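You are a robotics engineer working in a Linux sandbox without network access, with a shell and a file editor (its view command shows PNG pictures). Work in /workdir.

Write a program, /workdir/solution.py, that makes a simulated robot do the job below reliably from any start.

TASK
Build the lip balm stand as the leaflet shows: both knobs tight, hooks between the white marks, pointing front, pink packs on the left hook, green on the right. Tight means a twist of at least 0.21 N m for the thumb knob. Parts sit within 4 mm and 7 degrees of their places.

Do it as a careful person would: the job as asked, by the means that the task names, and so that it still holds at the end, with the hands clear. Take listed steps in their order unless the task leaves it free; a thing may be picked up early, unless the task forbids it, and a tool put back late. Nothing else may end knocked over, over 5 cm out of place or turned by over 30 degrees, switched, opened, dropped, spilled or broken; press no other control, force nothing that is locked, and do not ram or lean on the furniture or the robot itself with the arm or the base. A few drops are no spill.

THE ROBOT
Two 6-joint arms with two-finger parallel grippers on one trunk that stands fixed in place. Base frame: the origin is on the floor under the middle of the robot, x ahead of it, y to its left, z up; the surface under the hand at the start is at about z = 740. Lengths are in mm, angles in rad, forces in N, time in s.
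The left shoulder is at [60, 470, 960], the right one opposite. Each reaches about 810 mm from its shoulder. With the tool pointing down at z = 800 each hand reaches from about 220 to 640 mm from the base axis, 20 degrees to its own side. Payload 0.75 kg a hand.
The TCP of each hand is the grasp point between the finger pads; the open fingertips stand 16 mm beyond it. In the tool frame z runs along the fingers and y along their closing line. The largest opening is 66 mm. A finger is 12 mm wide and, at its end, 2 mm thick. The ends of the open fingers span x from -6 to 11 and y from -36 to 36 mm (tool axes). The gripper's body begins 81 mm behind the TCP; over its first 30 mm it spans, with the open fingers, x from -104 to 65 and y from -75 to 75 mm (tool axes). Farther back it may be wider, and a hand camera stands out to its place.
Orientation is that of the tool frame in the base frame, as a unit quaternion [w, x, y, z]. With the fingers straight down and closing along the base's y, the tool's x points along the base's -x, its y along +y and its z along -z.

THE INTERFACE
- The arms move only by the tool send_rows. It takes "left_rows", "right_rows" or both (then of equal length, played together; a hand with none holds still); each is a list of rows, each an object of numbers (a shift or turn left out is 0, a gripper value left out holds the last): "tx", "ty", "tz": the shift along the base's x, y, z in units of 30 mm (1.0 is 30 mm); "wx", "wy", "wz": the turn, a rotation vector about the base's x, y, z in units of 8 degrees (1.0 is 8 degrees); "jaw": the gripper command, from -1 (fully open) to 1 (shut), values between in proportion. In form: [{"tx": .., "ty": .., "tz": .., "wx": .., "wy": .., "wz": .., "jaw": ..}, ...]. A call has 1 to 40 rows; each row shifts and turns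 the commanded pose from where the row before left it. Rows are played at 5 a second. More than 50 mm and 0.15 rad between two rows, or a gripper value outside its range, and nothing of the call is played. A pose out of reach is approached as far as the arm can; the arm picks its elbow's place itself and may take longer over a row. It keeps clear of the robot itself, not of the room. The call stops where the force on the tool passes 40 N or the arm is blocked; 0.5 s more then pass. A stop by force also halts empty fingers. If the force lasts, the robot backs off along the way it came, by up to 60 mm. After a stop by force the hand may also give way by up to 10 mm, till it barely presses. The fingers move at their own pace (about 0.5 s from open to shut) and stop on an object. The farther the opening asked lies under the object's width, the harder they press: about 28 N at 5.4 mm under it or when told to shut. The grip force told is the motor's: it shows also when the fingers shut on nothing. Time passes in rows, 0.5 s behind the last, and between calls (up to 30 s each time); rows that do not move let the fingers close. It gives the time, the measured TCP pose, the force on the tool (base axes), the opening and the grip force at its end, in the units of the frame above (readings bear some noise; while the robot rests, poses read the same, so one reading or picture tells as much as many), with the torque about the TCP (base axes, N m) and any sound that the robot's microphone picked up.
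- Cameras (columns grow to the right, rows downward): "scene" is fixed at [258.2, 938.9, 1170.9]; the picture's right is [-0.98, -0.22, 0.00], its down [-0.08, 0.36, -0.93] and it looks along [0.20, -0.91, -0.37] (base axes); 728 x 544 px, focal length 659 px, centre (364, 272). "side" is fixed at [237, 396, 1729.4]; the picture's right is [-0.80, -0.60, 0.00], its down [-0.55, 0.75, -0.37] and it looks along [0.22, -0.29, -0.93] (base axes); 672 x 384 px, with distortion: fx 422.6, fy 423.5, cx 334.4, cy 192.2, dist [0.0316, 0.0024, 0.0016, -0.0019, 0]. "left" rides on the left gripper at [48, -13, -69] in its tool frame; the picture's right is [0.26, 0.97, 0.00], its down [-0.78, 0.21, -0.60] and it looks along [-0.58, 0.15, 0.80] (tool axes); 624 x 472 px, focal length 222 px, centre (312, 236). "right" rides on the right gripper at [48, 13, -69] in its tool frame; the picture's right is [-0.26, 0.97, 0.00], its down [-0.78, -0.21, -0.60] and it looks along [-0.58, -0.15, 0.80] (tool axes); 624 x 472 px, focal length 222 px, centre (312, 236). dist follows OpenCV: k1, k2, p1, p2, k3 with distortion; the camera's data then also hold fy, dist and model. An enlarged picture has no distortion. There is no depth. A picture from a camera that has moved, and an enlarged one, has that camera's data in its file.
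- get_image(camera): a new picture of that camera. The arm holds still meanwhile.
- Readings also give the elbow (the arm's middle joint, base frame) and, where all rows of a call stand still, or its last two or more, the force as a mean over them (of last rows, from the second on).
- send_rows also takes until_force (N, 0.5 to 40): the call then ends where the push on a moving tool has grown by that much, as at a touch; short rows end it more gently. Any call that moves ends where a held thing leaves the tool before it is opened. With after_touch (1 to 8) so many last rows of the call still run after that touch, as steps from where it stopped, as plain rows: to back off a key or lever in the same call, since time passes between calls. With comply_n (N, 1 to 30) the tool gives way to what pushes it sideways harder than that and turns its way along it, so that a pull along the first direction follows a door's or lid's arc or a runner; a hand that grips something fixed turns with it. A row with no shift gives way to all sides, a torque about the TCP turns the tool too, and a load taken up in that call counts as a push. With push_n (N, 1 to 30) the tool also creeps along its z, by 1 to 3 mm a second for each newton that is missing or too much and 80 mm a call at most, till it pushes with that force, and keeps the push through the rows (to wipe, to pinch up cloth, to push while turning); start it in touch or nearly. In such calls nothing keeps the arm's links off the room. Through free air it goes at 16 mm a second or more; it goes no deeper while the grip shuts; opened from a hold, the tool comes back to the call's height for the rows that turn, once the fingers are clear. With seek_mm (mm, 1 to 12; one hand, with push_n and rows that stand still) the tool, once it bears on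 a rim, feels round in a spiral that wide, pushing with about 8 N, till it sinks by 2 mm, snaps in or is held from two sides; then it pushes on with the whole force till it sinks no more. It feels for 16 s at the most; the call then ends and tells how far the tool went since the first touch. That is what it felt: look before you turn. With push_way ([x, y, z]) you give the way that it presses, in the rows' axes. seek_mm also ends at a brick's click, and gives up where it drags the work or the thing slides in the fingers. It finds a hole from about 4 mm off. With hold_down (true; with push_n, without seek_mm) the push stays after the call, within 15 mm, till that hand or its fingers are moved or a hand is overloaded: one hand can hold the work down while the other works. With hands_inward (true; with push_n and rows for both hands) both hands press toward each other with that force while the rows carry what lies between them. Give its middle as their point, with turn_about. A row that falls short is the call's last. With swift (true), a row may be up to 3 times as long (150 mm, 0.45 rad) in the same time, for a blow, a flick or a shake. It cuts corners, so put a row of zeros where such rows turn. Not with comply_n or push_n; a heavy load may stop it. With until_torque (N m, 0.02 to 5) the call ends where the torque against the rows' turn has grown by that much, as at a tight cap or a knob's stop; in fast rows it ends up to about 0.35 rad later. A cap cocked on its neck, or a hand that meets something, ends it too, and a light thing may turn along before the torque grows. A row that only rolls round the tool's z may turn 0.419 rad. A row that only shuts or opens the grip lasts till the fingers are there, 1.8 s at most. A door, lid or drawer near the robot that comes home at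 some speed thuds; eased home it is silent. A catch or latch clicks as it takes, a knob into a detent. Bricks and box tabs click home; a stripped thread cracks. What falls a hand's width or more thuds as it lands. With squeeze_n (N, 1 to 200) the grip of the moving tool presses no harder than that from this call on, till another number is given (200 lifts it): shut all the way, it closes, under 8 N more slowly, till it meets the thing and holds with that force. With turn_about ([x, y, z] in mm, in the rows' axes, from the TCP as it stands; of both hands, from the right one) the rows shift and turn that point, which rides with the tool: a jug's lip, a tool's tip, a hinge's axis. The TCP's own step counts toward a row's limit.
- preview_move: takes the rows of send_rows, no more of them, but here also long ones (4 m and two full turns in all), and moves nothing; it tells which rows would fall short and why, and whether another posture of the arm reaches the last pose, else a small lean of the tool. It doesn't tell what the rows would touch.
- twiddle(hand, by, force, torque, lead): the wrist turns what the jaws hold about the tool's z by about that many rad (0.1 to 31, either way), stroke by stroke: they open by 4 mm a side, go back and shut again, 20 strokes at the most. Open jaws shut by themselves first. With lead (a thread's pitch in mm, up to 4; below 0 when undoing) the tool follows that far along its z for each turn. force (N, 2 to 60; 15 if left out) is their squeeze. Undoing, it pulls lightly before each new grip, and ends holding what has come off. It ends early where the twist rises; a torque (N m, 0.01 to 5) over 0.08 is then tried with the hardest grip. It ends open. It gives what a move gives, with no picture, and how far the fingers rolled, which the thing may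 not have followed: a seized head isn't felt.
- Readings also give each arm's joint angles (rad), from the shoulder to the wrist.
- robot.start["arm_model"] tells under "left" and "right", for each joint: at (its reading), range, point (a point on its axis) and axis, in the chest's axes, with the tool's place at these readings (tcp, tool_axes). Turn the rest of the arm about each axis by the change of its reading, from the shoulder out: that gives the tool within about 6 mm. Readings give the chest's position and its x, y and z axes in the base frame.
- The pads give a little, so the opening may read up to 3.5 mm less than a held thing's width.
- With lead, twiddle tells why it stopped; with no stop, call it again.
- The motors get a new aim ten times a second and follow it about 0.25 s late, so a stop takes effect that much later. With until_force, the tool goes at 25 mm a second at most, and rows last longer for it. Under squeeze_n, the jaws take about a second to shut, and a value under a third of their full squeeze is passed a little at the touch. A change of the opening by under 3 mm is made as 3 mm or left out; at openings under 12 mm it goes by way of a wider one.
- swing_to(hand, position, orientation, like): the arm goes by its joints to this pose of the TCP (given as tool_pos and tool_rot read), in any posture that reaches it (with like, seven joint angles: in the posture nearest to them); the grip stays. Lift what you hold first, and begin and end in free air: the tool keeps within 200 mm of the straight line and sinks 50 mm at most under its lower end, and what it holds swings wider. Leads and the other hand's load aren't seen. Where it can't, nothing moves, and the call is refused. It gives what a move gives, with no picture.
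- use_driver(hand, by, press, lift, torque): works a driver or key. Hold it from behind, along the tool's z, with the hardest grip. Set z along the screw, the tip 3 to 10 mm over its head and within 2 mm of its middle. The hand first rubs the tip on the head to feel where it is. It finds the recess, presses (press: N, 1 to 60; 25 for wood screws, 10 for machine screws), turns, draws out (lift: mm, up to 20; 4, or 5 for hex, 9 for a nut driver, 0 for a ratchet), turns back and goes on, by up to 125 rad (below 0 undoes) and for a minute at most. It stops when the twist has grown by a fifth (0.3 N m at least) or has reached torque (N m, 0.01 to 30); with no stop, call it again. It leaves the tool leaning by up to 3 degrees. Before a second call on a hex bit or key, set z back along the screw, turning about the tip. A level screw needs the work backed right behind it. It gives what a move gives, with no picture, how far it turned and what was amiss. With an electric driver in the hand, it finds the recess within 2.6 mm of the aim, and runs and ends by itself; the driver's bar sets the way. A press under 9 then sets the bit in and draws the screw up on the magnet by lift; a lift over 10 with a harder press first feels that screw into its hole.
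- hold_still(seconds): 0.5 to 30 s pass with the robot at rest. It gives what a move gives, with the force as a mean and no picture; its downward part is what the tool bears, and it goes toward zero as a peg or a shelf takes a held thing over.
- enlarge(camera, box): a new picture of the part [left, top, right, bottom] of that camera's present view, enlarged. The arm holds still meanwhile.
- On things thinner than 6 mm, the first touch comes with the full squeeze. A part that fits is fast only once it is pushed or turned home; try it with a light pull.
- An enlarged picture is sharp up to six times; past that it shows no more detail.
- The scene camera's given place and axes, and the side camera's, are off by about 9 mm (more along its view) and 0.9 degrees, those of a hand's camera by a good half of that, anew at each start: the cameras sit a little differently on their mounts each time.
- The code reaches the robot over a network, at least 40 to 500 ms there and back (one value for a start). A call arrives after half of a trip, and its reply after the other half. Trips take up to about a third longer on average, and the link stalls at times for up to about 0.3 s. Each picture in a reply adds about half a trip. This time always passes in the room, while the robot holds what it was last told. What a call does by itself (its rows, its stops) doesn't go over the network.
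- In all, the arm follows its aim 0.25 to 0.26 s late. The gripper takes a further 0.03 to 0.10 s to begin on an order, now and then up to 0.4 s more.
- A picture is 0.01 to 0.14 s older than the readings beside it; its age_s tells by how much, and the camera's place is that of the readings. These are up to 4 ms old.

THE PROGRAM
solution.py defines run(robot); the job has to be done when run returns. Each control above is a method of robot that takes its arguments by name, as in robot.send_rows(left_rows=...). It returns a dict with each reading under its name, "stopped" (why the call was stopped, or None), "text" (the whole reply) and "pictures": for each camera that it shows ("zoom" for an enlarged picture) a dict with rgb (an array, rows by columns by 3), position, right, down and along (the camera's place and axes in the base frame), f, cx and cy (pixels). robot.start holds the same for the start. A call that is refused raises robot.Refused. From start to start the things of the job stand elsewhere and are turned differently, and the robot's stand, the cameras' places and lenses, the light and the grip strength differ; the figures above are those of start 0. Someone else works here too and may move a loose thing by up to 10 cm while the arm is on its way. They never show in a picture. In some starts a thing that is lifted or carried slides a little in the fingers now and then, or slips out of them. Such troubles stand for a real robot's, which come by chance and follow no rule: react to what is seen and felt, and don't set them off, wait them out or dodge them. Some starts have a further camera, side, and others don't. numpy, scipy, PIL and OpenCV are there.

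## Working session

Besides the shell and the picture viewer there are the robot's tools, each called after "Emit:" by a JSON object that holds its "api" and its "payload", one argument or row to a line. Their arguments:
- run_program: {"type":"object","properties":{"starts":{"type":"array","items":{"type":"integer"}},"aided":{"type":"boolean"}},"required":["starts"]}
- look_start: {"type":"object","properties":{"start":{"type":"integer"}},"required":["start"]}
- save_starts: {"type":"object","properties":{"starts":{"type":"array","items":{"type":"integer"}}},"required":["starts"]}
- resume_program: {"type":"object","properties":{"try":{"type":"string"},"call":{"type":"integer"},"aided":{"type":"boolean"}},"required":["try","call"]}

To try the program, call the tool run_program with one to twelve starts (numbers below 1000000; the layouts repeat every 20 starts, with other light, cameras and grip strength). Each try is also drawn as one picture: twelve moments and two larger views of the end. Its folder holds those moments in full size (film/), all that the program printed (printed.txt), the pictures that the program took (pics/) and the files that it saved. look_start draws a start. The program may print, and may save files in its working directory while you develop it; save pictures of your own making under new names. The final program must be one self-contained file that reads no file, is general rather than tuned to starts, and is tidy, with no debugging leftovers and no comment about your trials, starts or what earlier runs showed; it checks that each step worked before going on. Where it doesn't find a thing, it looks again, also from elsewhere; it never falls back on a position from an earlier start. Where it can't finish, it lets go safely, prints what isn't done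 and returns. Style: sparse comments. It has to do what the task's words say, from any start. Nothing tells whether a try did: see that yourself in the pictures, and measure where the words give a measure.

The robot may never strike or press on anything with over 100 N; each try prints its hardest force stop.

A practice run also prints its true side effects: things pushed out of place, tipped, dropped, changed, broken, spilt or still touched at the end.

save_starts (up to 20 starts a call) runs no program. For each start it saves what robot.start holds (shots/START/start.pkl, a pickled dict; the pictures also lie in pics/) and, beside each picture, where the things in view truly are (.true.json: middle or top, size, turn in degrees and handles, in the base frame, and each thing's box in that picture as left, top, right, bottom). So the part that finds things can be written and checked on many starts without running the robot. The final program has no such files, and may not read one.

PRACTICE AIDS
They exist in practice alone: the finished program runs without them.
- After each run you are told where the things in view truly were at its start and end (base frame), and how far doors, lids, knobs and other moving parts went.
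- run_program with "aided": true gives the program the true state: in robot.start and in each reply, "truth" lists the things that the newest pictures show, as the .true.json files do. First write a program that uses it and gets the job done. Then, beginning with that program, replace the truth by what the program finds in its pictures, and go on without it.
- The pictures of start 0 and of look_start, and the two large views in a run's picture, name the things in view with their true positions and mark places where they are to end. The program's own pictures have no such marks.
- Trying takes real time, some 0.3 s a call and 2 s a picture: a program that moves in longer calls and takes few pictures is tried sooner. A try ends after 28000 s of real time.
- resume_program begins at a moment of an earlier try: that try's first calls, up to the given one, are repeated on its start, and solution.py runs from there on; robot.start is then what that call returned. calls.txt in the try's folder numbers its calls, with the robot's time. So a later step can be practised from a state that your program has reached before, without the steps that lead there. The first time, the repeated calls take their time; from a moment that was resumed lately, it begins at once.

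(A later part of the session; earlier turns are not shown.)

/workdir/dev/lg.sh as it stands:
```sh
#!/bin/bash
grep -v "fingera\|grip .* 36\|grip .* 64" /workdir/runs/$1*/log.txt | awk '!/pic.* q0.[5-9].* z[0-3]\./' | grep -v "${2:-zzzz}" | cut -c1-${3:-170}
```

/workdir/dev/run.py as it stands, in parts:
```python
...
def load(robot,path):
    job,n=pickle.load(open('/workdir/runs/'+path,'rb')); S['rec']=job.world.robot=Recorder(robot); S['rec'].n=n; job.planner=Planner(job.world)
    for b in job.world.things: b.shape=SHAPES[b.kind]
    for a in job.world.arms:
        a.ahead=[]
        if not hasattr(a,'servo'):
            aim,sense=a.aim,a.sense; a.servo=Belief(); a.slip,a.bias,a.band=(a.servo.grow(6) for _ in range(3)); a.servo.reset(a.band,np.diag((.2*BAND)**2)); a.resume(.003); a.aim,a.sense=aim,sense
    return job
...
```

```bash
cd /workdir; dev/lg.sh 022_start13 "TRUTH lip\|survey" 150 | head -110
```

```text
[547 t0 c1] plan hook 4.7 right at[  0. -45.  -8.] z[-0.7  0.3 -0.7] y[-0.7  0.   0.7]
[548 t783 c1]  travel right [ 503. -129.  822.] err [-0.9 -0.4 -4.4 | 0.1 0.7 -0.0]
[552 t787 c1]  settle right [0.4 0.8 0.1 | -0.2 -0.1 0.0]
[557 t792 c1]  settle right [0.6 -0.8 -0.3 | -0.0 -0.1 -0.1]
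[559 t794 c1]  settle right [0.1 -0.9 -0.8 | -0.2 -0.2 0.0]
[560 t795 c1]  grip right 0 -> 3.4
[562 t803 c1]  travel right [ 466.   88. 1016.] err [0.2 -0.3 5.3 | 0.1 -0.3 -0.2]
[568 t808 c2]  travel left [ 418.  170. 1133.] err [0.6 1.4 2.9 | -0.3 -0.0 -0.0]
[573 t813 c3]  settle right [0.6 0.6 1.5 | -0.0 -0.3 0.1]
[575 t816 c3]   at [-1.7 0.1 10.2 | -0.2 -0.1 0.2] [14.5, 16.2, 0.5]
[575 t816 c3]   at [-1.7 0.1 10.2 | -0.2 -0.1 0.2] [14.5, 16.2, 0.5]
[576 t817 c3]  sink True [-1.7 0.3 -0.1 | 0.1 -0.2 0.0]
[577 t819 c3]  grip right 14.2 -> 14.2
[579 t821 c3] TRUTH display hook [467.0, 96.0, 953.0] yaw -90.0 tilt 2
[579 t821 c3] TRUTH display hook [503.0, -177.0, 787.0] yaw -104.0 tilt 2
[580 t821 c3] HOOK [-1.9 -0.0 -0.2 | 1.1 0.2 1.4]
[580 t821 c4] plan hook 6.6 right at[ 0.  0. -1.] z[ 0.  0. -1.] y[0. 1. 0.] -> at[  0. -68.  -6.] z[0. 1. 0.] y[1. 0. 0.] H[372.  15. 960.]
[581 t829 c4]  travel right [ 546. -189.  848.] err [-1.0 -0.2 -3.0 | 0.6 0.2 0.3]
[586 t834 c4]  settle right [0.8 -0.1 1.2 | 0.1 -0.3 0.3]
[591 t838 c5]  settle right [0.2 0.7 -0.3 | -0.0 -0.0 0.2]
[592 t839 c5]  settle right [0.0 0.4 -0.7 | -0.1 0.2 -0.0]
[593 t841 c5]  grip right 0 -> 11.9
[595 t847 c5]  travel right [373.   5. 966.] err [-0.2 -0.3 1.3 | -0.1 -0.2 0.2]
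[597 t858 c5]  travel left [248.  23. 984.] err [-2.2 -3.0 -1.9 | 0.3 -0.0 -0.1]
[602 t864 c5]  settle left [-0.5 -1.4 1.9 | -0.3 0.0 -0.0]
[607 t868 c5]  settle left [0.1 -1.0 1.1 | 0.3 -0.0 -0.0]
[609 t870 c5]  settle left [0.2 0.6 -1.7 | 0.6 0.1 -0.1]
[610 t872 c5]  grip left 0 -> 3.2
[611 t873 c5]  grip right 22.9 -> 22.9
[613 t881 c6]  travel left [430. 179. 996.] err [-0.9 -1.0 -2.6 | 0.1 0.5 0.3]
[619 t886 c6]  settle left [-0.5 -1.8 -0.7 | 0.2 -0.0 -0.2]
[621 t889 c6]   at [-0.6 0.8 8.1 | 0.4 0.2 -0.1] [1.4, -2.1, 4.8]
[621 t889 c6]   at [-0.6 0.8 8.1 | 0.4 0.2 -0.1] [1.4, -2.1, 4.8]
[622 t890 c6]  sink True [-0.3 1.8 -0.7 | 0.5 -0.2 0.1]
[623 t891 c6]  grip left 14.2 -> 14.2
[625 t893 c6] TRUTH display hook [466.0, 96.0, 953.0] yaw -90.0 tilt 2
[625 t893 c6] TRUTH display hook [467.0, 182.0, 953.0] yaw -90.0 tilt 2
[627 t893 c7] HOOK [-1.9 0.0 0.1 | 1.5 -0.2 0.3]
[628 t893 c7] CHECKPOINT hooks call 628
[628 t893 c7] plan green 1.4 left at[-16.   0. 104.] z[ 0.5  0.  -0.9] y[0. 1. 0.]
[629 t899 c7]  park right
[631 t909 c8]  travel left [324. -89. 898.] err [1.0 -1.1 -0.0 | 0.3 -0.0 0.5]
[637 t914 c8]  settle left [-0.1 -0.0 0.0 | 0.1 0.0 0.1]
[639 t916 c8]  settle left [-0.1 -0.1 0.4 | -0.2 -0.1 -0.1]
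[641 t918 c8]  settle left [0.0 0.4 -1.0 | 0.2 0.1 0.1]
[642 t919 c8]  grip left 0 -> 1.3
[644 t926 c8]  travel left [393. 115. 971.] err [-0.2 1.0 -0.3 | -0.0 -0.2 -0.2]
[649 t931 c9]  settle left [0.4 0.0 -0.0 | 0.0 0.0 0.1]
[652 t936 c9]   at [-1.8 0.1 -3.1 | 0.5 0.2 -0.4] [-15.0, 8.8, -3.2]
[653 t938 c9]  settle left [-0.7 -0.5 -0.2 | -0.0 -0.0 -0.1]
[654 t939 c9]  grip left 12.3 -> 12.2
[658 t941 c10] PACK [0.4 -1.1 0.7 | -2.7 -0.8 0.3]
[658 t941 c10] plan pink 1.0 left at[-16.   0. 104.] z[ 0.3  0.  -1. ] y[0. 1. 0.]
[659 t946 c10]  travel left [339. -20. 899.] err [-0.8 0.4 -3.0 | 0.1 0.0 0.1]
[665 t951 c11]  settle left [0.2 -0.3 -2.1 | 0.2 0.0 -0.1]
[670 t956 c11]  settle left [-0.9 1.0 -4.3 | 0.6 0.2 -0.0]
[672 t958 c11]  settle left [0.0 1.3 1.0 | 0.4 0.1 -0.1]
[673 t959 c11]  grip left 0 -> 1.1
[675 t965 c11]  travel left [393. 198. 972.] err [-1.1 -0.6 -0.9 | 0.0 0.3 -0.2]
[681 t970 c11]  settle left [-0.3 -0.5 -4.2 | 0.4 0.1 0.1]
[682 t970 c12]   pic34 left x1.5 hook q0.45 n74 z1.6 d[0.5 -0.1 -0.0 | -0.0 0.0 0.0]
[685 t974 c12]  settle left [0.2 0.1 -1.8 | 0.3 0.2 -0.0]
[688 t980 c12]   at [-2.0 -2.7 0.0 | -0.3 0.5 0.0] [-14.6, 8.2, -5.4]
[691 t983 c12]  settle left [1.1 -0.5 2.7 | -0.1 -0.1 0.1]
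[692 t984 c12]  grip left 12.1 -> 12.1
[696 t986 c13] PACK [-0.2 0.8 0.5 | -2.4 0.6 0.1]
[696 t986 c13] plan green 1.5 left at[-16.   0. 104.] z[ 0.3  0.  -1. ] y[0. 1. 0.]
[697 t992 c13]  travel left [402. -36. 903.] err [-0.3 -0.8 0.9 | -0.3 -0.3 0.0]
[703 t997 c13]  settle left [2.9 -3.3 19.6 | -1.4 -1.1 -0.0]
[708 t1002 c13]  settle left [0.3 -0.6 -0.9 | -0.1 -0.3 -0.0]
[710 t1004 c13]  settle left [-1.1 -0.4 -3.2 | 0.1 0.0 0.0]
[711 t1006 c13]  grip left 0 -> 1.1
[711 t1006 c13] Traceback (most recent call last):
  File "/workdir/dev/run.py", line 82, in run
    try: f(robot)
         ~^^^^^^^
  File "solution.py", line 13, in run
    ~~~~~~~~~~~~~^^^^^^^^^^^^^^^^^
  File "/workdir/src/i_job.py", line 244, in hang_pack
    self.fetch(pack, onto_rod(hook.pose, depth))
    ~~~~~~~~~~^^^^^^^^^^^^^^^^^^^^^^^^^^^^^^^^^^
  File "/workdir/src/i_job.py", line 68, in fetch
    self.grasp(arm, part, grip)
    ~~~~~~~~~~^^^^^^^^^^^^^^^^^
  File "/workdir/src/i_job.py", line 54, in grasp
    arm.line(shift(0, 0, 45) @ arm.pose, 6)
    ~~~~~~~~^^^^^^^^^^^^^^^^^^^^^^^^^^^^^^^
  File "/workdir/src/e_arm.py", line 199, in line
    raise Trouble("the straight way is out of reach")
a_base.Trouble: the straight way is out of reach
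```

View /workdir/runs/022_start13/film.png

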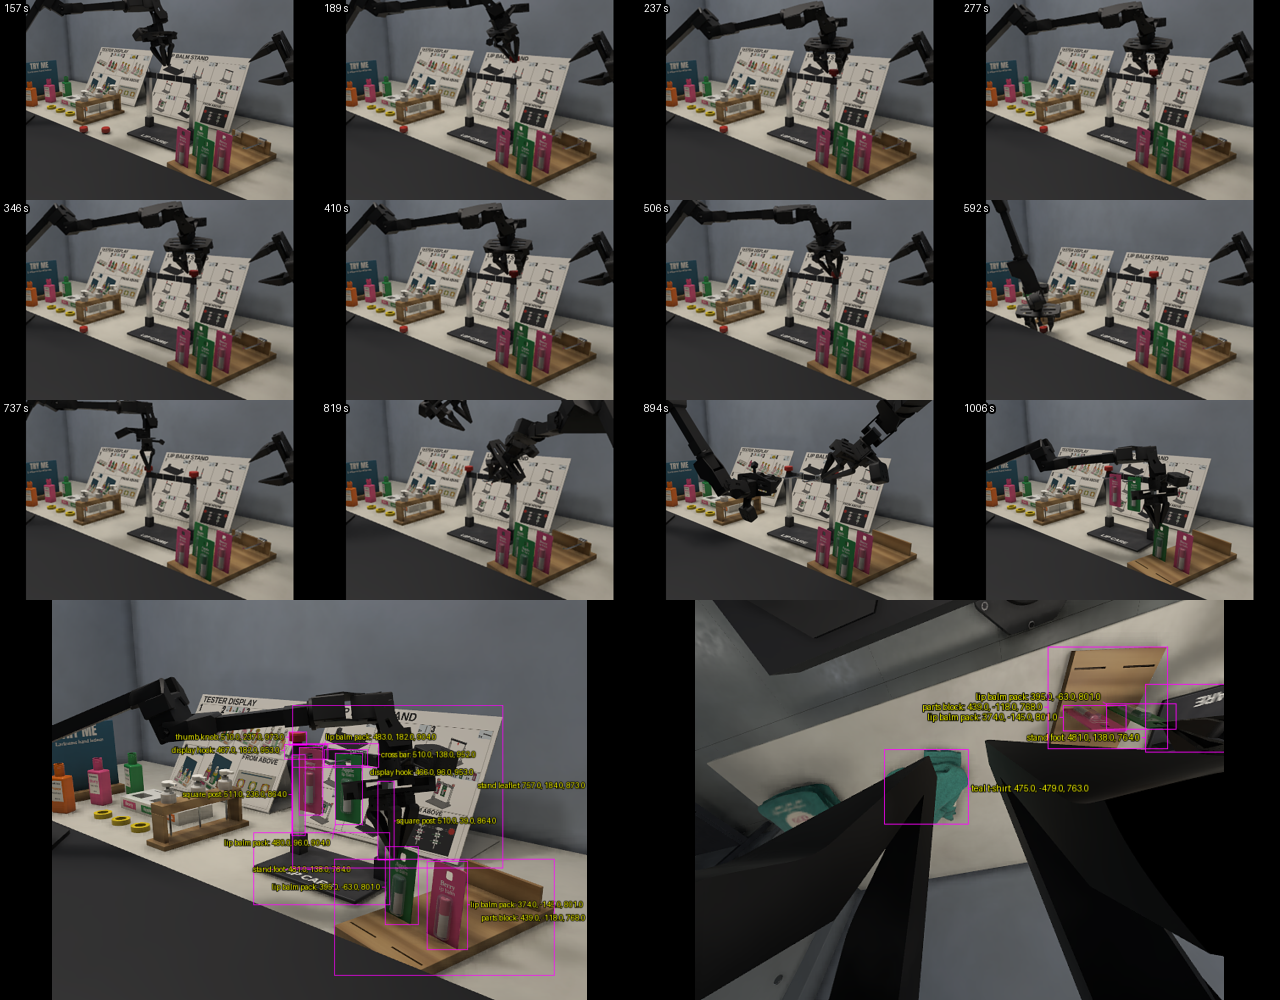

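```bash
cd /workdir; python3 - <<'E'
import pickle,numpy as np
np.set_printoptions(precision=1,suppress=True,linewidth=200)
S=pickle.load(open('runs/022_start13/servo.pkl','rb'))
for s in S:
    h,q,a,sense,F,T,sag,n,c=s
    if c>=696 or 660<c<673: print(c,n,np.array2string(q,precision=3),(a-q-sag)*1000,sense.astype(int),F)
E
```

```text
662 5 [ 0.973  0.785  0.993  0.262  1.244 -0.864] [-4.4 16.2 -2.1  6.8  5.7 -4.1] [-1  1 -1  1  1 -1] [-13.1, 18.7, -2.2]
663 2 [ 0.973  0.784  0.997  0.264  1.243 -0.866] [ -4.  -25.9  11.1   4.7  -1.7  -2.2] [-1 -1  1  1 -1 -1] [13.7, -20.1, -0.9]
664 2 [ 0.973  0.784  0.998  0.264  1.243 -0.866] [ -4.1 -25.6  13.2   5.6  -2.2  -1.9] [-1 -1  1  1 -1 -1] [12.9, -19.4, -0.8]
665 2 [ 0.972  0.784  0.998  0.264  1.241 -0.866] [ -4.  -25.4  13.    5.7  -1.6  -1.8] [-1 -1  1  1 -1 -1] [12.6, -18.4, -1.2]
667 2 [ 0.979  0.807  1.002  0.269  1.215 -0.866] [ 0.1 13.9 17.5  2.6 -3.4 -4.3] [ 1  1  1  1 -1 -1] [3.5, -3.2, 5.5]
668 2 [ 0.979  0.806  1.005  0.264  1.213 -0.866] [ -4.8 -27.6  14.3   3.6  -1.9  -4.3] [-1 -1  1 -1 -1 -1] [8.3, -13.4, -2.2]
669 2 [ 0.979  0.806  1.009  0.264  1.21  -0.866] [ -5.1 -27.7  11.5   8.3   1.1  -4.8] [-1 -1  1  1 -1 -1] [12.9, -20.3, -1.7]
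670 2 [ 0.979  0.805  1.011  0.264  1.214 -0.866] [ -5.3 -27.5  10.4   8.7   5.3  -5.2] [-1 -1  1  1  1 -1] [6.5, -10.8, -4.5]
671 2 [ 0.979  0.804  1.009  0.264  1.215 -0.866] [ -3.5 -20.8  13.3   9.8 -12.2  -6. ] [-1 -1  1  1 -1 -1] [-5.6, 7.6, -4.8]
672 2 [ 0.979  0.805  1.007  0.264  1.216 -0.866] [ -3.6 -20.8  15.   10.1 -13.4  -6.2] [-1 -1  1  1 -1 -1] [-5.1, 6.1, -3.6]
697 18 [ 0.911  0.911  0.661  0.216  1.393 -0.89 ] [ -0.5  26.2 -18.2   1.3   7.4   2.7] [ 1  1 -1 -1 -1  1] [-15.5, 20.4, -1.3]
700 5 [ 0.902  1.122  0.333  0.25   1.564 -0.857] [-3.  18.2  3.5  5.7 -0.6  5.5] [-1  1 -1  1  1  1] [-9.8, 12.0, -0.5]
701 2 [ 0.903  1.126  0.291  0.251  1.586 -0.843] [ -3.7 -28.1  63.1   4.1 -31.3  -8.5] [-1 -1  1  1 -1  1] [-7.6, 8.6, -2.3]
702 2 [ 0.902  1.131  0.257  0.251  1.6   -0.843] [ -3.2 -31.7  97.3   4.2 -47.  -16.5] [-1 -1  1  1 -1 -1] [-5.5, 7.8, 0.6]
703 2 [ 0.902  1.132  0.255  0.251  1.602 -0.843] [ -3.2 -32.   99.4   4.1 -49.  -16.5] [-1 -1  1  1 -1 -1] [-5.9, 7.8, 1.1]
705 6 [ 0.909  1.152  0.344  0.25   1.531 -0.864] [  0.4  25.2 -14.2   6.5  11.9  -0.8] [ 1  1  1  1 -1 -1] [5.4, -6.2, 2.1]
706 2 [ 0.909  1.155  0.262  0.253  1.573 -0.853] [  0.5 -20.   48.6   3.5 -21.4  -5.1] [ 1 -1 -1  1  1  1] [-5.4, 7.9, -0.8]
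707 2 [ 0.91   1.148  0.344  0.253  1.536 -0.864] [ -0.1 -13.1 -10.4   3.3   6.9  -0.5] [ 1 -1  1  1 -1 -1] [-1.1, 2.5, -5.0]
708 2 [ 0.91   1.138  0.353  0.25   1.525 -0.864] [ -4.6  -3.4 -43.    5.6  27.4   8.1] [-1 -1 -1  1  1  1] [14.9, -18.9, -1.9]
709 2 [ 0.908  1.141  0.394  0.253  1.502 -0.871] [ -1.6  39.9 -75.8   3.1  40.6  14.5] [-1  1 -1  1  1  1] [-11.4, 13.5, -1.3]
710 2 [ 0.913  1.145  0.36   0.251  1.518 -0.862] [ -0.8  35.5 -41.9   4.7  25.2   5.8] [ 1  1 -1  1  1  1] [-13.7, 18.6, -1.4]
711 3 [ 0.912  1.16   0.33   0.25   1.532 -0.855] [ -0.3  19.9 -10.4   5.9  10.3  -1.3] [ 1  1 -1  1  1  1] [7.8, -9.9, 10.7]
```

```bash
cd /workdir
cat dev/feas.py | cut -c1-260; cat tmp/lay.py | cut -c1-200
```

```text
from tools import *
sys.path.insert(0,'/workdir/tmp'); os.chdir('/workdir')
from lay import load
class R: pass
def desc(p,part):
    if p is None: return 'NONE'
    c,arm,(g,w),H,t=p
    return f"{arm.hand[0].upper()}{'>' if H is not None else ' '}{c:4.1f}"
def one(i):
    r=R(); r.start=pickle.load(open(f'shots/{i}/start.pkl','rb')); w=World(r); t0=time.time()
    for n,M in things(load(i)): w.add(n,None,M,LYING)
    if not w.all('rack'): c=max((p.pose@[0,0,112,1] for p in w.all('post')),key=lambda v:v[1]); w.add('rack',None,shift(c[0]-65,c[1]+95,740),LYING)
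    w.furnish(); P=Planner(w); F=w.all('foot')[0].pose; out=[f'{i:2d} {F[0,3]:.0f},{F[1,3]:.0f},{np.degrees(np.arctan2(F[1,0],F[0,0])):.0f}']
    def do(parts,goals,tag):
        while parts and goals:
            opts=[(P.plan(p,g[0]),p,g) for p in parts for g in goals]; ok=[o for o in opts if o[0]]
            if not ok and tag=='P' and not hasattr(parts[0],'moved'):
                p=parts[0]; p.moved=1; p.local=spot; out.append('mv'); continue
            pl,p,g=min(ok,key=lambda o:o[0][0]) if ok else opts[0]
            if tag=='P': spot=p.local
            if not ok:
                gr=P.grips[p.kind]; n=lambda c:int(np.isfinite(c).sum())
                out.append('['+' '.join(f"{a.hand[0]}t{n(P.taking(a,p,p.pose,gr.poses,gr.widths))}p{n(P.putting(a,p,g[0],gr.poses,gr.widths)[0])}" for a in w.arms)+']')
            out.extend([] if pl and pl[0]<9 else [tag+":"+desc(pl,p)]); p.local=g[0][0][-1]; parts.remove(p); goals.remove(g)
    out.append(str([int(norm(h.pose[:2,3]-[60,-470])) for h in w.all('hook')]))
    class L(list):
        __eq__=lambda a,b:a is b
    do(w.all('post'),[L([downward(F@shift(s*98,30,10),50,4)]) for s in(-1,1)],'P')
    do(w.all('bar'),[L([downward(F@shift(0,30,201),42,2)])],'B')
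    do(w.all('knob'),[L([downward(F@shift(s*98,30,221),22,3)]) for s in(-1,1)],'K')
    do(w.all('hook'),[L([downward(F@shift(s*42,30,221),28,1)]) for s in(-1,1)],'H')
    for d in (32,58):
        for k,s in(('pink',-1),('green',1)):
            ps=[p for p in w.all(k) if p.pose[2,3]<760]; do(ps,[L([onto_rod(F@shift(s*42,30,221),d)])],k[0])
    return ' '.join(out)+f' {time.time()-t0:.0f}s'
from multiprocessing import Pool
with Pool(2) as p:
    for l in p.imap(one,list(map(int,sys.argv[1:])) or range(20)): print(l,flush=True)
import sys,pickle,json,glob; sys.path.insert(0,'dev')
import numpy as np,cv2
def load(i):
    T={}
    for f in glob.glob(f'shots/{i}/pics/*.true.json'):
        for t in json.load(open(f))['things']: T[(t['name'],tuple(t['centre']))]=t
    return list(T.values())
if __name__=='__main__':
    ims=[];s=.36
    for i in range(20):
        im=np.full((260,400,3),255,np.uint8); P=lambda x,y:(int((600-y)*s),int((760-x)*s))
        for sy in(470,-470):
            cv2.circle(im,P(60,sy),int(545*s),(200,200,200),1); cv2.circle(im,P(60,sy),int(700*s),(230,230,230),1)
        for t in load(i):
            n=t['name'];c=t['centre'];z=t['size'];a=np.radians(t['yaw']);R=np.array([[np.cos(a),-np.sin(a)],[np.sin(a),np.cos(a)]])
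            if n=='square post': z=[16,224]
            col={'stand foot':(0,0,0),'thumb knob':(0,0,255),'square post':(255,0,0),'cross bar':(0,120,0),'parts block':(0,120,200)}.get(n,(150,150,150))
            q=np.array([[-1,-1],[1,-1],[1,1],[-1,1]])*np.array(z[:2])/2@R.T+c[:2]
            cv2.polylines(im,[np.array([P(*p) for p in q])],True,col,1)
            if n=='stand foot':
                for x in(-98.5,98.5): cv2.circle(im,P(*(R@[x,37]+c[:2])),4,(0,0,0),-1)
                cv2.putText(im,f"{i}: {c[0]:.0f},{c[1]:.0f} {t['yaw']:.0f}",(5,250),0,.5,(0,0,0))
        cv2.rectangle(im,(0,0),(399,259),(0,0,0)); ims.append(im)
    cv2.imwrite('tmp/a.png',np.vstack([np.hstack(ims[i:i+4]) for i in range(0,20,4)]))
    st=pickle.load(open('shots/0/start.pkl','rb')); print(st['arm_model']['left'])
```

```bash
cd /workdir; ls; wc -l src/*.py dev/*.py
```

```text
dev
pics
runs
shots
solution.py
src
start0
tmp
   178 src/a_base.py
   130 src/b_shape.py
   113 src/c_parts.py
   296 src/d_vision.py
   304 src/e_arm.py
   234 src/f_world.py
   187 src/g_plan.py
   260 src/i_job.py
    45 dev/arm.py
    73 dev/bundle.py
    38 dev/feas.py
    52 dev/fing.py
   119 dev/fit.py
    50 dev/geo.py
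    44 dev/kin.py
    81 dev/models.py
    23 dev/refit.py
    87 dev/run.py
   118 dev/shape.py
     7 dev/show.py
    55 dev/tools.py
  2494 total
```

```bash
cd /workdir; cat src/a_base.py src/b_shape.py src/c_parts.py
```

```text
"""Builds the lip balm stand: posts, cross bar, knobs, hooks and packs, in the leaflet's order.

One Kalman filter holds the arms' errors, the cameras' mounts and the parts' poses, and is fed by
matching the parts' edges in the pictures. One hand works while the other one watches.
Lengths are in mm and angles in rad; a pose is a 4 x 4 matrix in the base frame.
"""
import itertools

import cv2
import numpy as np
from scipy.linalg import block_diag
from scipy.spatial import ConvexHull
from scipy.spatial.transform import Rotation

TABLE = 740.0
X, Y, Z = np.eye(3)
HANDS = ("left", "right")
DEG = np.pi / 180


class Trouble(Exception):
    """A step went wrong and has to be taken up afresh."""


# ---------------------------------------------------------------- geometry

def unit(v):
    v = np.asarray(v, float)
    return v / (np.linalg.norm(v, axis=-1, keepdims=True) + 1e-12)


def norm(v):
    return np.linalg.norm(v, axis=-1)


def skew(v):
    return np.array([[0, -v[2], v[1]], [v[2], 0, -v[0]], [-v[1], v[0], 0]])


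def rotation(v):
    return cv2.Rodrigues(np.asarray(v, float))[0]


def turn_of(R):
    v = np.array([R[2, 1] - R[1, 2], R[0, 2] - R[2, 0], R[1, 0] - R[0, 1]]) / 2
    return v if R.trace() > 2.9999 else cv2.Rodrigues(np.ascontiguousarray(R))[0][:, 0]


def frame(R=np.eye(3), p=(0, 0, 0)):
    M = np.eye(4)
    M[:3, :3], M[:3, 3] = R, p
    return M


def shift(*p):
    return frame(p=np.ravel(p))


def spin(v, about=(0, 0, 0)):
    R = rotation(v)
    return frame(R, about - R @ about)


def inverse(M):
    out = np.zeros_like(M)
    out[..., :3, :3] = np.swapaxes(M[..., :3, :3], -1, -2)
    out[..., :3, 3] = -(out[..., :3, :3] @ M[..., :3, 3:])[..., 0]
    out[..., 3, 3] = 1
    return out


def apply(M, P):
    P = np.asarray(P, float)
    return P @ np.swapaxes(M[..., :3, :3], -1, -2) + (M[..., None, :3, 3] if P.ndim > 1 else M[..., :3, 3])


def nudge(M, d):
    """M shifted by d[:3] and turned about its own origin by d[3:]."""
    return frame(rotation(d[3:]) @ M[:3, :3], M[:3, 3] + d[:3])


def gap(A, B):
    """The nudge that takes A to B."""
    return np.r_[B[:3, 3] - A[:3, 3], turn_of(B[:3, :3] @ A[:3, :3].T)]


def lever(r):
    """Carries a nudge over to a point that lies r further on."""
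    A = np.eye(6)
    A[:3, 3:] = -skew(r)
    return A


def facing(z, y, p=(0, 0, 0)):
    z = unit(z)
    y = unit(y - z * (z @ y))
    return frame(np.c_[np.cross(y, z), y, z], p)


def between(A, B, step, turn=0.1):
    """Poses along the straight way from A to B, A left out."""
    d = gap(A, B)
    n = int(max(norm(d[:3]) / step, norm(d[3:]) / turn)) + 1
    return [nudge(A, d * k / n) for k in range(1, n + 1)]


def wrap(a):
    return (a + np.pi) % (2 * np.pi) - np.pi


class Chain:
    """Kinematics of one arm. The wrist is always kept bent to the same side."""
    JOINTS = [0, 1, 3, 4, 5, 6]

    def __init__(self, start, hand):
        model = start["arm_model"][hand]
        chest = frame(np.array(start["chest axes"]).T, start["chest position"])
        self.at = np.array(model["at"])[self.JOINTS]
        self.points = apply(chest, np.array(model["point"])[self.JOINTS])
        self.axes = unit(np.array(model["axis"])[self.JOINTS] @ chest[:3, :3].T)
        self.home = chest @ frame(rotation(turn_of(np.array(model["tool_axes"]).T)), model["tcp"])
        self.low, self.high = (np.array(model["range"])[self.JOINTS] + [0.06, -0.06]).T
        self.low[2], self.low[4] = 0.3, 0.25
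        self.shoulder, self.elbow, self.wrist = self.points[[1, 2, 4]]
        self.offset = apply(inverse(self.home), self.wrist)
        self.upper, self.fore = norm(self.elbow - self.shoulder), norm(self.wrist - self.elbow)
        self.skews = [skew(a) for a in self.axes]

    def links(self, Q, count=6):
        """How each link has moved from the model's own posture."""
        Q = np.asarray(Q, float)
        out = []
        for i, K in enumerate(self.skews[:count]):
            a = (Q[..., i] - self.at[i])[..., None, None]
            M = np.zeros(Q.shape[:-1] + (4, 4))
            M[..., :3, :3] = np.eye(3) + np.sin(a) * K + (1 - np.cos(a)) * (K @ K)
            M[..., :3, 3] = self.points[i] - M[..., :3, :3] @ self.points[i]
            M[..., 3, 3] = 1
            out.append(out[-1] @ M if out else M)
        return out

    def pose(self, Q):
        return self.links(Q)[5] @ self.home

    def jacobian(self, q):
        L = np.array(self.links(q))
        M = L[5] @ self.home
        axes = (L[:, :3, :3] @ self.axes[:, :, None])[..., 0]
        points = (L[:, :3, :3] @ self.points[:, :, None])[..., 0] + L[:, :3, 3]
        return M, np.vstack([np.cross(axes, M[:3, 3] - points).T, axes.T])

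    def _planar(self, wrist):
        d = wrist - self.shoulder
        r, a, b = norm(d), self.upper, self.fore
        lift = np.arcsin(d[..., 2] / r) + np.arccos(np.clip((a * a + r * r - b * b) / (2 * a * r), -1, 1))
        bend = np.arccos(np.clip((r * r - a * a - b * b) / (2 * a * b), -1, 1))
        return np.stack([np.arctan2(d[..., 1], d[..., 0]), -lift, bend], -1)

    def solve(self, M):
        """Joint angles for poses; they may lie outside the limits."""
        M = np.asarray(M)
        side = unit(np.cross(Z, self.wrist - self.shoulder))
        signs = np.sign([self.axes[0] @ Z, self.axes[1] @ side, self.axes[2] @ side])
        Q = np.zeros(M.shape[:-2] + (6,))
        Q[..., :3] = self.at[:3] + signs * (self._planar(apply(M, self.offset)) - self._planar(self.wrist))
        roll, pitch = self.axes[3], self.axes[4]
        basis, bent = np.c_[roll, pitch, np.cross(roll, pitch)], rotation(pitch * self.at[4])
        R = inverse(self.links(Q, 3)[2])[..., :3, :3] @ M[..., :3, :3] @ self.home[:3, :3].T @ bent
        R = basis.T @ R @ basis
        sense = np.sign(self.axes[5] @ bent @ roll)
        Q[..., 3] = wrap(self.at[3] + np.arctan2(R[..., 1, 0], -R[..., 2, 0]))
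        Q[..., 4] = np.arccos(np.clip(R[..., 0, 0], -1, 1))
        Q[..., 5] = wrap(self.at[5] + sense * np.arctan2(R[..., 0, 1], R[..., 0, 2]))
        return Q

    def slack(self, Q):
        """The least distance of any joint from its limit."""
        return np.minimum(Q - self.low, self.high - Q).min(-1)
from a_base import *

# ---------------------------------------------------------------- outlines

CREASE, ROUND, PRINT = 0, 1, 2


class Shape:
    """A rigid thing: edges to match, convex solids that hide them and blocks to keep clear of."""

    def __init__(self, tone=None):
        self.tone, self.edges, self.solids, self.blocks, self.groups = tone, [], [], [], 0

    def edge(self, a, b, n1, n2, kind=CREASE, bevel=0.0, weight=1.0, polarity=1, join=False):
        """A crease lies between faces n1 and n2; a printed line lies on n1 with n2 pointing outward."""
        self.groups += not join
        self.edges.append(np.r_[a, b, n1, n2, kind, bevel, weight, polarity, self.groups])

    def loop(self, points, normal, rim=True, bevel=0.0, weight=1.0, polarity=1):
        """A closed outline, anticlockwise about normal."""
        points, normal = np.asarray(points, float), np.asarray(normal, float)
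        for i, (a, b) in enumerate(zip(points, np.roll(points, -1, 0))):
            out = unit(np.cross(b - a, normal))
            inset = bevel * (out + normal)
            join = norm(b - a) < 6 and i % max(1, len(points) // 6) > 0
            self.edge(a - inset, b - inset, normal, out, CREASE if rim else PRINT, bevel, weight, polarity, join)

    def hull(self, points):
        self.solids.append(np.unique(ConvexHull(np.asarray(points, float)).equations.round(4), axis=0))

    def block(self, low, high, pose=np.eye(4)):
        low, high = np.array(low, float), np.array(high, float)
        self.blocks.append((pose @ shift((low + high) / 2), (high - low) / 2))

    def box(self, low, high, bevel=0.0, skip=(), weight=1.0, base=1.0, block=True):
        """skip names the faces (1, 2, 3 for x, y, z, with sign) whose edges don't show."""
        low, high, eye = np.array(low, float), np.array(high, float), np.eye(3)
        for k, si, sj in itertools.product(range(3), (-1, 1), (-1, 1)):
            i, j = (k + 1) % 3, (k + 2) % 3
            faces = (si * (i + 1), sj * (j + 1))
            if weight and not set(faces) & set(skip):
                a, b = low + bevel, high - bevel
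                a[i] = b[i] = b[i] if si > 0 else a[i]
                a[j] = b[j] = b[j] if sj > 0 else a[j]
                self.edge(a, b, si * eye[i], sj * eye[j], CREASE, bevel, weight * (base if -3 in faces else 1))
        self.solids.append(np.r_[np.c_[eye, bevel / 2 - high], np.c_[-eye, low + bevel / 2]])
        if block:
            self.block(low, high)

    def rod(self, a, b, radius, ends=(1, 1), bevel=0.0, weight=1.0, sides=24):
        a, b = np.array(a, float), np.array(b, float)
        pose = facing(b - a, Y if abs(unit(b - a)[0]) > 0.9 else X, a)
        axis, length = pose[:3, 2], norm(b - a)
        for side in (-1, 1):
            self.edge(a + bevel * axis, b - bevel * axis, 0 * X, side * X, ROUND, radius, weight)
        for end, z, sense in zip(ends, (0, length), (-1, 1)):
            if end:
                rim = apply(pose, circle(radius, sides) + z * Z)[::sense]
                self.loop(rim, sense * axis, True, bevel, weight * end)
        normals = unit(circle(1, 12)) @ pose[:3, :3].T
        caps = [np.r_[axis, bevel / 2 - axis @ b], np.r_[-axis, bevel / 2 + axis @ a]]
        self.solids.append(np.r_[np.c_[normals, bevel * 0.4 - radius * 0.95 - normals @ a], caps])
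        self.block([-radius, -radius, 0], [radius, radius, length], pose)

    def finish(self):
        self.edges = np.reshape(self.edges, (-1, 17))
        balls = []
        for pose, half in self.blocks:
            r = max(half.min() * 1.15, 2.5)
            steps = [np.linspace(r - h, h - r, int(h / max(0.8 * r, 6)) + 2) if h > 1.3 * r else [0] for h in half]
            balls += [np.r_[apply(pose, p), r] for p in itertools.product(*steps)]
        self.balls = np.array(balls)
        self.corners = np.concatenate([apply(pose, CUBE * half) for pose, half in self.blocks])
        self.middle = (self.corners.min(0) + self.corners.max(0)) / 2
        return self

    def lines(self, eye):
        """The edges as seen from eye: their ends, outward directions, visibility and polarity."""
        E = self.edges
        a, b, n1, n2, kind, bevel = E[:, 0:3], E[:, 3:6], E[:, 6:9], E[:, 9:12], E[:, 12], E[:, 13:14]
        along, view = unit(b - a), eye - (a + b) / 2
        view -= along * (view * along).sum(1)[:, None]
        distance = norm(view)[:, None] + 1e-9
        view /= distance
        f1, f2 = (n1 * view).sum(1), (n2 * view).sum(1)
        curved, printed = kind == ROUND, kind == PRINT
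        out = np.cross(along, view)
        sense = (out * np.where(printed[:, None], n2, n1 + n2)).sum(1)
        out *= np.where(curved, n2[:, 0], np.where(sense >= 0, 1, -1))[:, None]
        outline = curved | ((f1 > 0) != (f2 > 0)) & ~printed
        visible = curved | np.where(printed, f1 > 0.1, (f1 > 0) | (f2 > 0))
        offset = bevel * np.where(outline[:, None], out + view * bevel / distance, unit(n1 + n2))
        return a + offset, b + offset, out, visible, E[:, 15] * (outline | printed)


CUBE = np.array(list(itertools.product((-1, 1), repeat=3)), float)


def circle(radius, sides=24):
    a = np.arange(sides) * 2 * np.pi / sides
    return radius * (1 + (np.pi / sides) ** 2 / 3) * np.c_[np.cos(a), np.sin(a), 0 * a]


def oblong(x, y, corner=0.0):
    """A rectangle of these half sizes with rounded corners."""
    points = []
    for k, (sx, sy) in enumerate([(1, 1), (-1, 1), (-1, -1), (1, -1)]):
        for a in np.linspace(k, k + 1, 4 if corner else 1) * np.pi / 2:
            points.append([sx * (x - corner) + corner * np.cos(a), sy * (y - corner) + corner * np.sin(a), 0])
    return np.array(points)


def carried(solids, M):
    back = inverse(M)
    return [planes @ back for planes in solids]


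def hidden(points, eye, solids, margin=0.0):
    """Which points can't be seen from eye for the solids."""
    if not len(solids) or not len(points):
        return np.zeros(len(points), bool)
    planes = np.concatenate(solids)
    starts = np.cumsum([0] + [len(s) for s in solids[:-1]])
    rays = eye - points
    slope = rays @ planes[:, :3].T
    slope[np.abs(slope) < 1e-9] = 1e-9
    t = (margin - points @ planes[:, :3].T - planes[:, 3]) / slope
    enter = np.maximum.reduceat(np.where(slope < 0, t, 0), starts, 1)
    leave = np.minimum.reduceat(np.where(slope > 0, t, 1), starts, 1)
    return ((np.minimum(leave, 1) - np.maximum(enter, 0)).max(1) * norm(rays)) > 0.6
from b_shape import *

G = dict(fl=116, fw=75, ft=10, fr=3.4, sx=98, sy=30, so=12.64, si=8.17, sh=48, sr=1.48, bx=98, bR=10.36, bh=20, bhole=4.45, bt=2.95, bz0=0.2, bz1=20, m1=27, m2=57, mw=1.29, pw=8, pl=190.3, pt=224, pR=3.72, pr=1.42, kR=14.8, kh=21, kz=3.08, kr=2.5, kR2=10.37, kl=150, kw=75, kt=16, ry=120, rw=70, rt=3, rh=55.9, hw=12, hf=6.3, hb=6.3, htop=2.9, hlow=19, hz=10.1, hR=2.3, hl=78.4, hty=89.7, htz=9.9, hpl=3, hlowb=15.8, hs=4.3, cw=26, ch=115, ct=0.9, cr=3.01, oz=102.1, ow=6.12, oh=6.27, orr=3.54, al=115, aw=32, at=10.95, ah=90, au=19.3, ae=12, aw2=20.76, al2=104.69, f0=8.62, f1=-1.31, f2=18.66, f3=-18.81, f4=1.47, f5=24.29, f6=4.92, f7=23.2, f8=4.65, f9=-0.09)


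def foot_shape(g=G):
    s = Shape("dark")
    s.box([-g['fl'], -g['fw'], 0], [g['fl'], g['fw'], g['ft']], g['fr'], base=0.3)
    for x in (-g['sx'], g['sx']):
        s.box([x - g['so'], g['sy'] - g['so'], g['ft']], [x + g['so'], g['sy'] + g['so'], g['sh']], g['sr'], skip=(-3,))
        s.loop(oblong(g['si'], g['si']) + [x, g['sy'], g['sh']], Z, rim=False)
    return s.finish()


def bar_shape(g=G):
    s = Shape("dark")
    L = g['bx'] - g['bR'] + .5
    s.box([-L, -g['bt'], g['bz0']], [L, g['bt'], g['bz1']], .5, skip=(1, -1))
    for x in (-g['bx'], g['bx']):
        s.rod([x, 0, 0], [x, 0, g['bh']], g['bR'])
        s.loop(circle(g['bhole'], 16) + [x, 0, g['bh']], Z, rim=False)
        s.loop(circle(g['bhole'], 16)[::-1] + [x, 0, 0], -Z, rim=False)
    for mark, side in itertools.product((g['m1'], g['m2'], -g['m1'], -g['m2']), (-1, 1)):
        x = mark + side * g['mw']
        s.edge([x, .6 - g['bt'], g['bz1']], [x, g['bt'] - .6, g['bz1']], Z, side * X, PRINT, polarity=-1)
        for y in (-1, 1):
            s.edge([x, y * g['bt'], g['bz0'] + 1], [x, y * g['bt'], g['bz1'] - 1], y * Y, side * X, PRINT, polarity=-1)
    return s.finish()


def post_shape(g=G):
    s = Shape()
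    w = g['pw']
    s.box([-w, -w, 0], [w, w, g['pl']], g['pr'])
    s.rod([0, 0, g['pl']], [0, 0, g['pt']], g['pR'], (0, 1), .5, sides=12)
    return s.finish()


def knob_shape(g=G):
    s = Shape("red")
    s.rod(6 * Z, 17 * Z, 15.6, (1, 0))
    s.rod(17 * Z, 21 * Z, 15, (0, 1), 0.6)
    s.rod(0 * Z, 6 * Z, 9.1, (1, 0))
    return s.finish()


def block_shape(g=G):
    s = Shape("wood")
    s.box([-g['kw'], -g['kl'], 0], [g['kw'], g['kl'], g['kt']], 1, base=.3)
    s.box([-g['rw'], g['ry'] - g['rt'], g['kt']], [g['rw'], g['ry'] + g['rt'], g['rh']], .8, skip=(-3,), weight=.5)
    return s.finish()


def rack_shape(g=G):
    s = Shape("wood")
    s.box([-g['al'], -g['aw'], 0], [g['al'], g['aw'], g['at']], 1, base=.3, block=False)
    s.box([-g['al2'], -g['aw2'], g['ah'] - g['au']], [g['al2'], g['aw2'], g['ah']], 1, block=False)
    s.block([-115, -32, 0], [115, 32, 90])
    for x in (-75, 0, 75):
        s.box([x - 16, -16, 90], [x + 16, 16, 133], weight=0)
        s.box([x - 7, -29, 118], [x + 7, -16, 133], weight=0)
    return s.finish()


def hook_shape(g=G):
    s = Shape()
    w = g['hw']
    s.box([-w, -g['hf'], 0], [w, g['hb'], g['htop']], .5)
    s.box([-w, -g['hf'], -g['hlow']], [w, -g['hf'] + g['hpl'], 0], .4, skip=(3,))
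    s.box([-w, g['hb'] - g['hpl'], -g['hlowb']], [w, g['hb'], 0], .4, skip=(3,))
    knee = [0, -g['hl'], -g['hz'] + g['hs']]
    s.rod([0, -g['hf'], -g['hz']], knee, g['hR'], (0, 0), sides=12)
    s.rod(knee, [0, -g['hty'], -g['hz'] + g['htz']], g['hR'], (0, 1), sides=12)
    return s.finish()


def pack_shape(tone, g=G):
    s = Shape(tone)
    upright = spin(X * np.pi / 2)
    card = apply(upright, oblong(g['cw'], g['ch'] / 2, g['cr'])) + g['ch'] / 2 * Z
    hole = apply(upright, oblong(g['ow'], g['oh'], g['orr'])) + g['oz'] * Z
    for y in (-1, 1):
        s.loop(card[::-y] + y * g['ct'] * Y, y * Y)
        s.loop(hole[::y] + y * g['ct'] * Y, y * Y)
    t = g['ct'] * .9
    for x0, x1, z0, z1 in [(-25, 25, 1, 94.5), (-25, 25, 107.5, 114.5), (-25, -6.5, 80, 114), (6.5, 25, 80, 114)]:
        s.box([x0, -t, z0], [x1, t, z1], weight=0, block=False)
    s.block([-26, -1, 0], [26, 1, 115])
    s.box([-12, -9.5, 15], [12, 9.5, 75], weight=0)
    return s.finish()


def finger_shape(side):
    """One finger with its tip's inner edge at y = 0."""
    s = Shape("dark")
    P = np.array([[8.6, 0, 16], [-1.3, 0, 16], [-1.3, 1.5, 16], [8.6, 1.5, 16],
                  [18.7, 4.9, -35], [-18.8, 4.7, -35], [-18.8, 23.5, -35], [18.7, 24.3, -35]]) * [1, side, 1]
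    faces = unit(np.cross(np.roll(P[:4], -1, 0) - P[:4], P[4:] - P[:4]))
    faces *= np.sign((faces * (P[:4] - P.mean(0))).sum(1))[:, None]
    for i in range(4):
        s.edge(P[i], P[(i + 1) % 4], Z, faces[i])
        s.edge(P[i], P[i] + 0.8 * (P[i + 4] - P[i]), faces[i - 1], faces[i])
    s.hull(P)
    root = [[x, y * side, z] for x, z in [(28, -42), (29, -54), (-26, -56), (-20, -78), (21, -78)] for y in (6, 28)]
    s.hull(np.r_[P[4:], root])
    s.block([-6, -1, -35], [6, 1, 16])
    return s.finish()


MAKE = dict(foot=foot_shape, bar=bar_shape, post=post_shape, knob=knob_shape, block=block_shape, hook=hook_shape, rack=rack_shape,
            pink=lambda g=G: pack_shape("pink", g), green=lambda g=G: pack_shape("green", g),
            fingera=lambda g=G: finger_shape(-1), fingerb=lambda g=G: finger_shape(1))
SHAPES = {name: make() for name, make in MAKE.items()}
```

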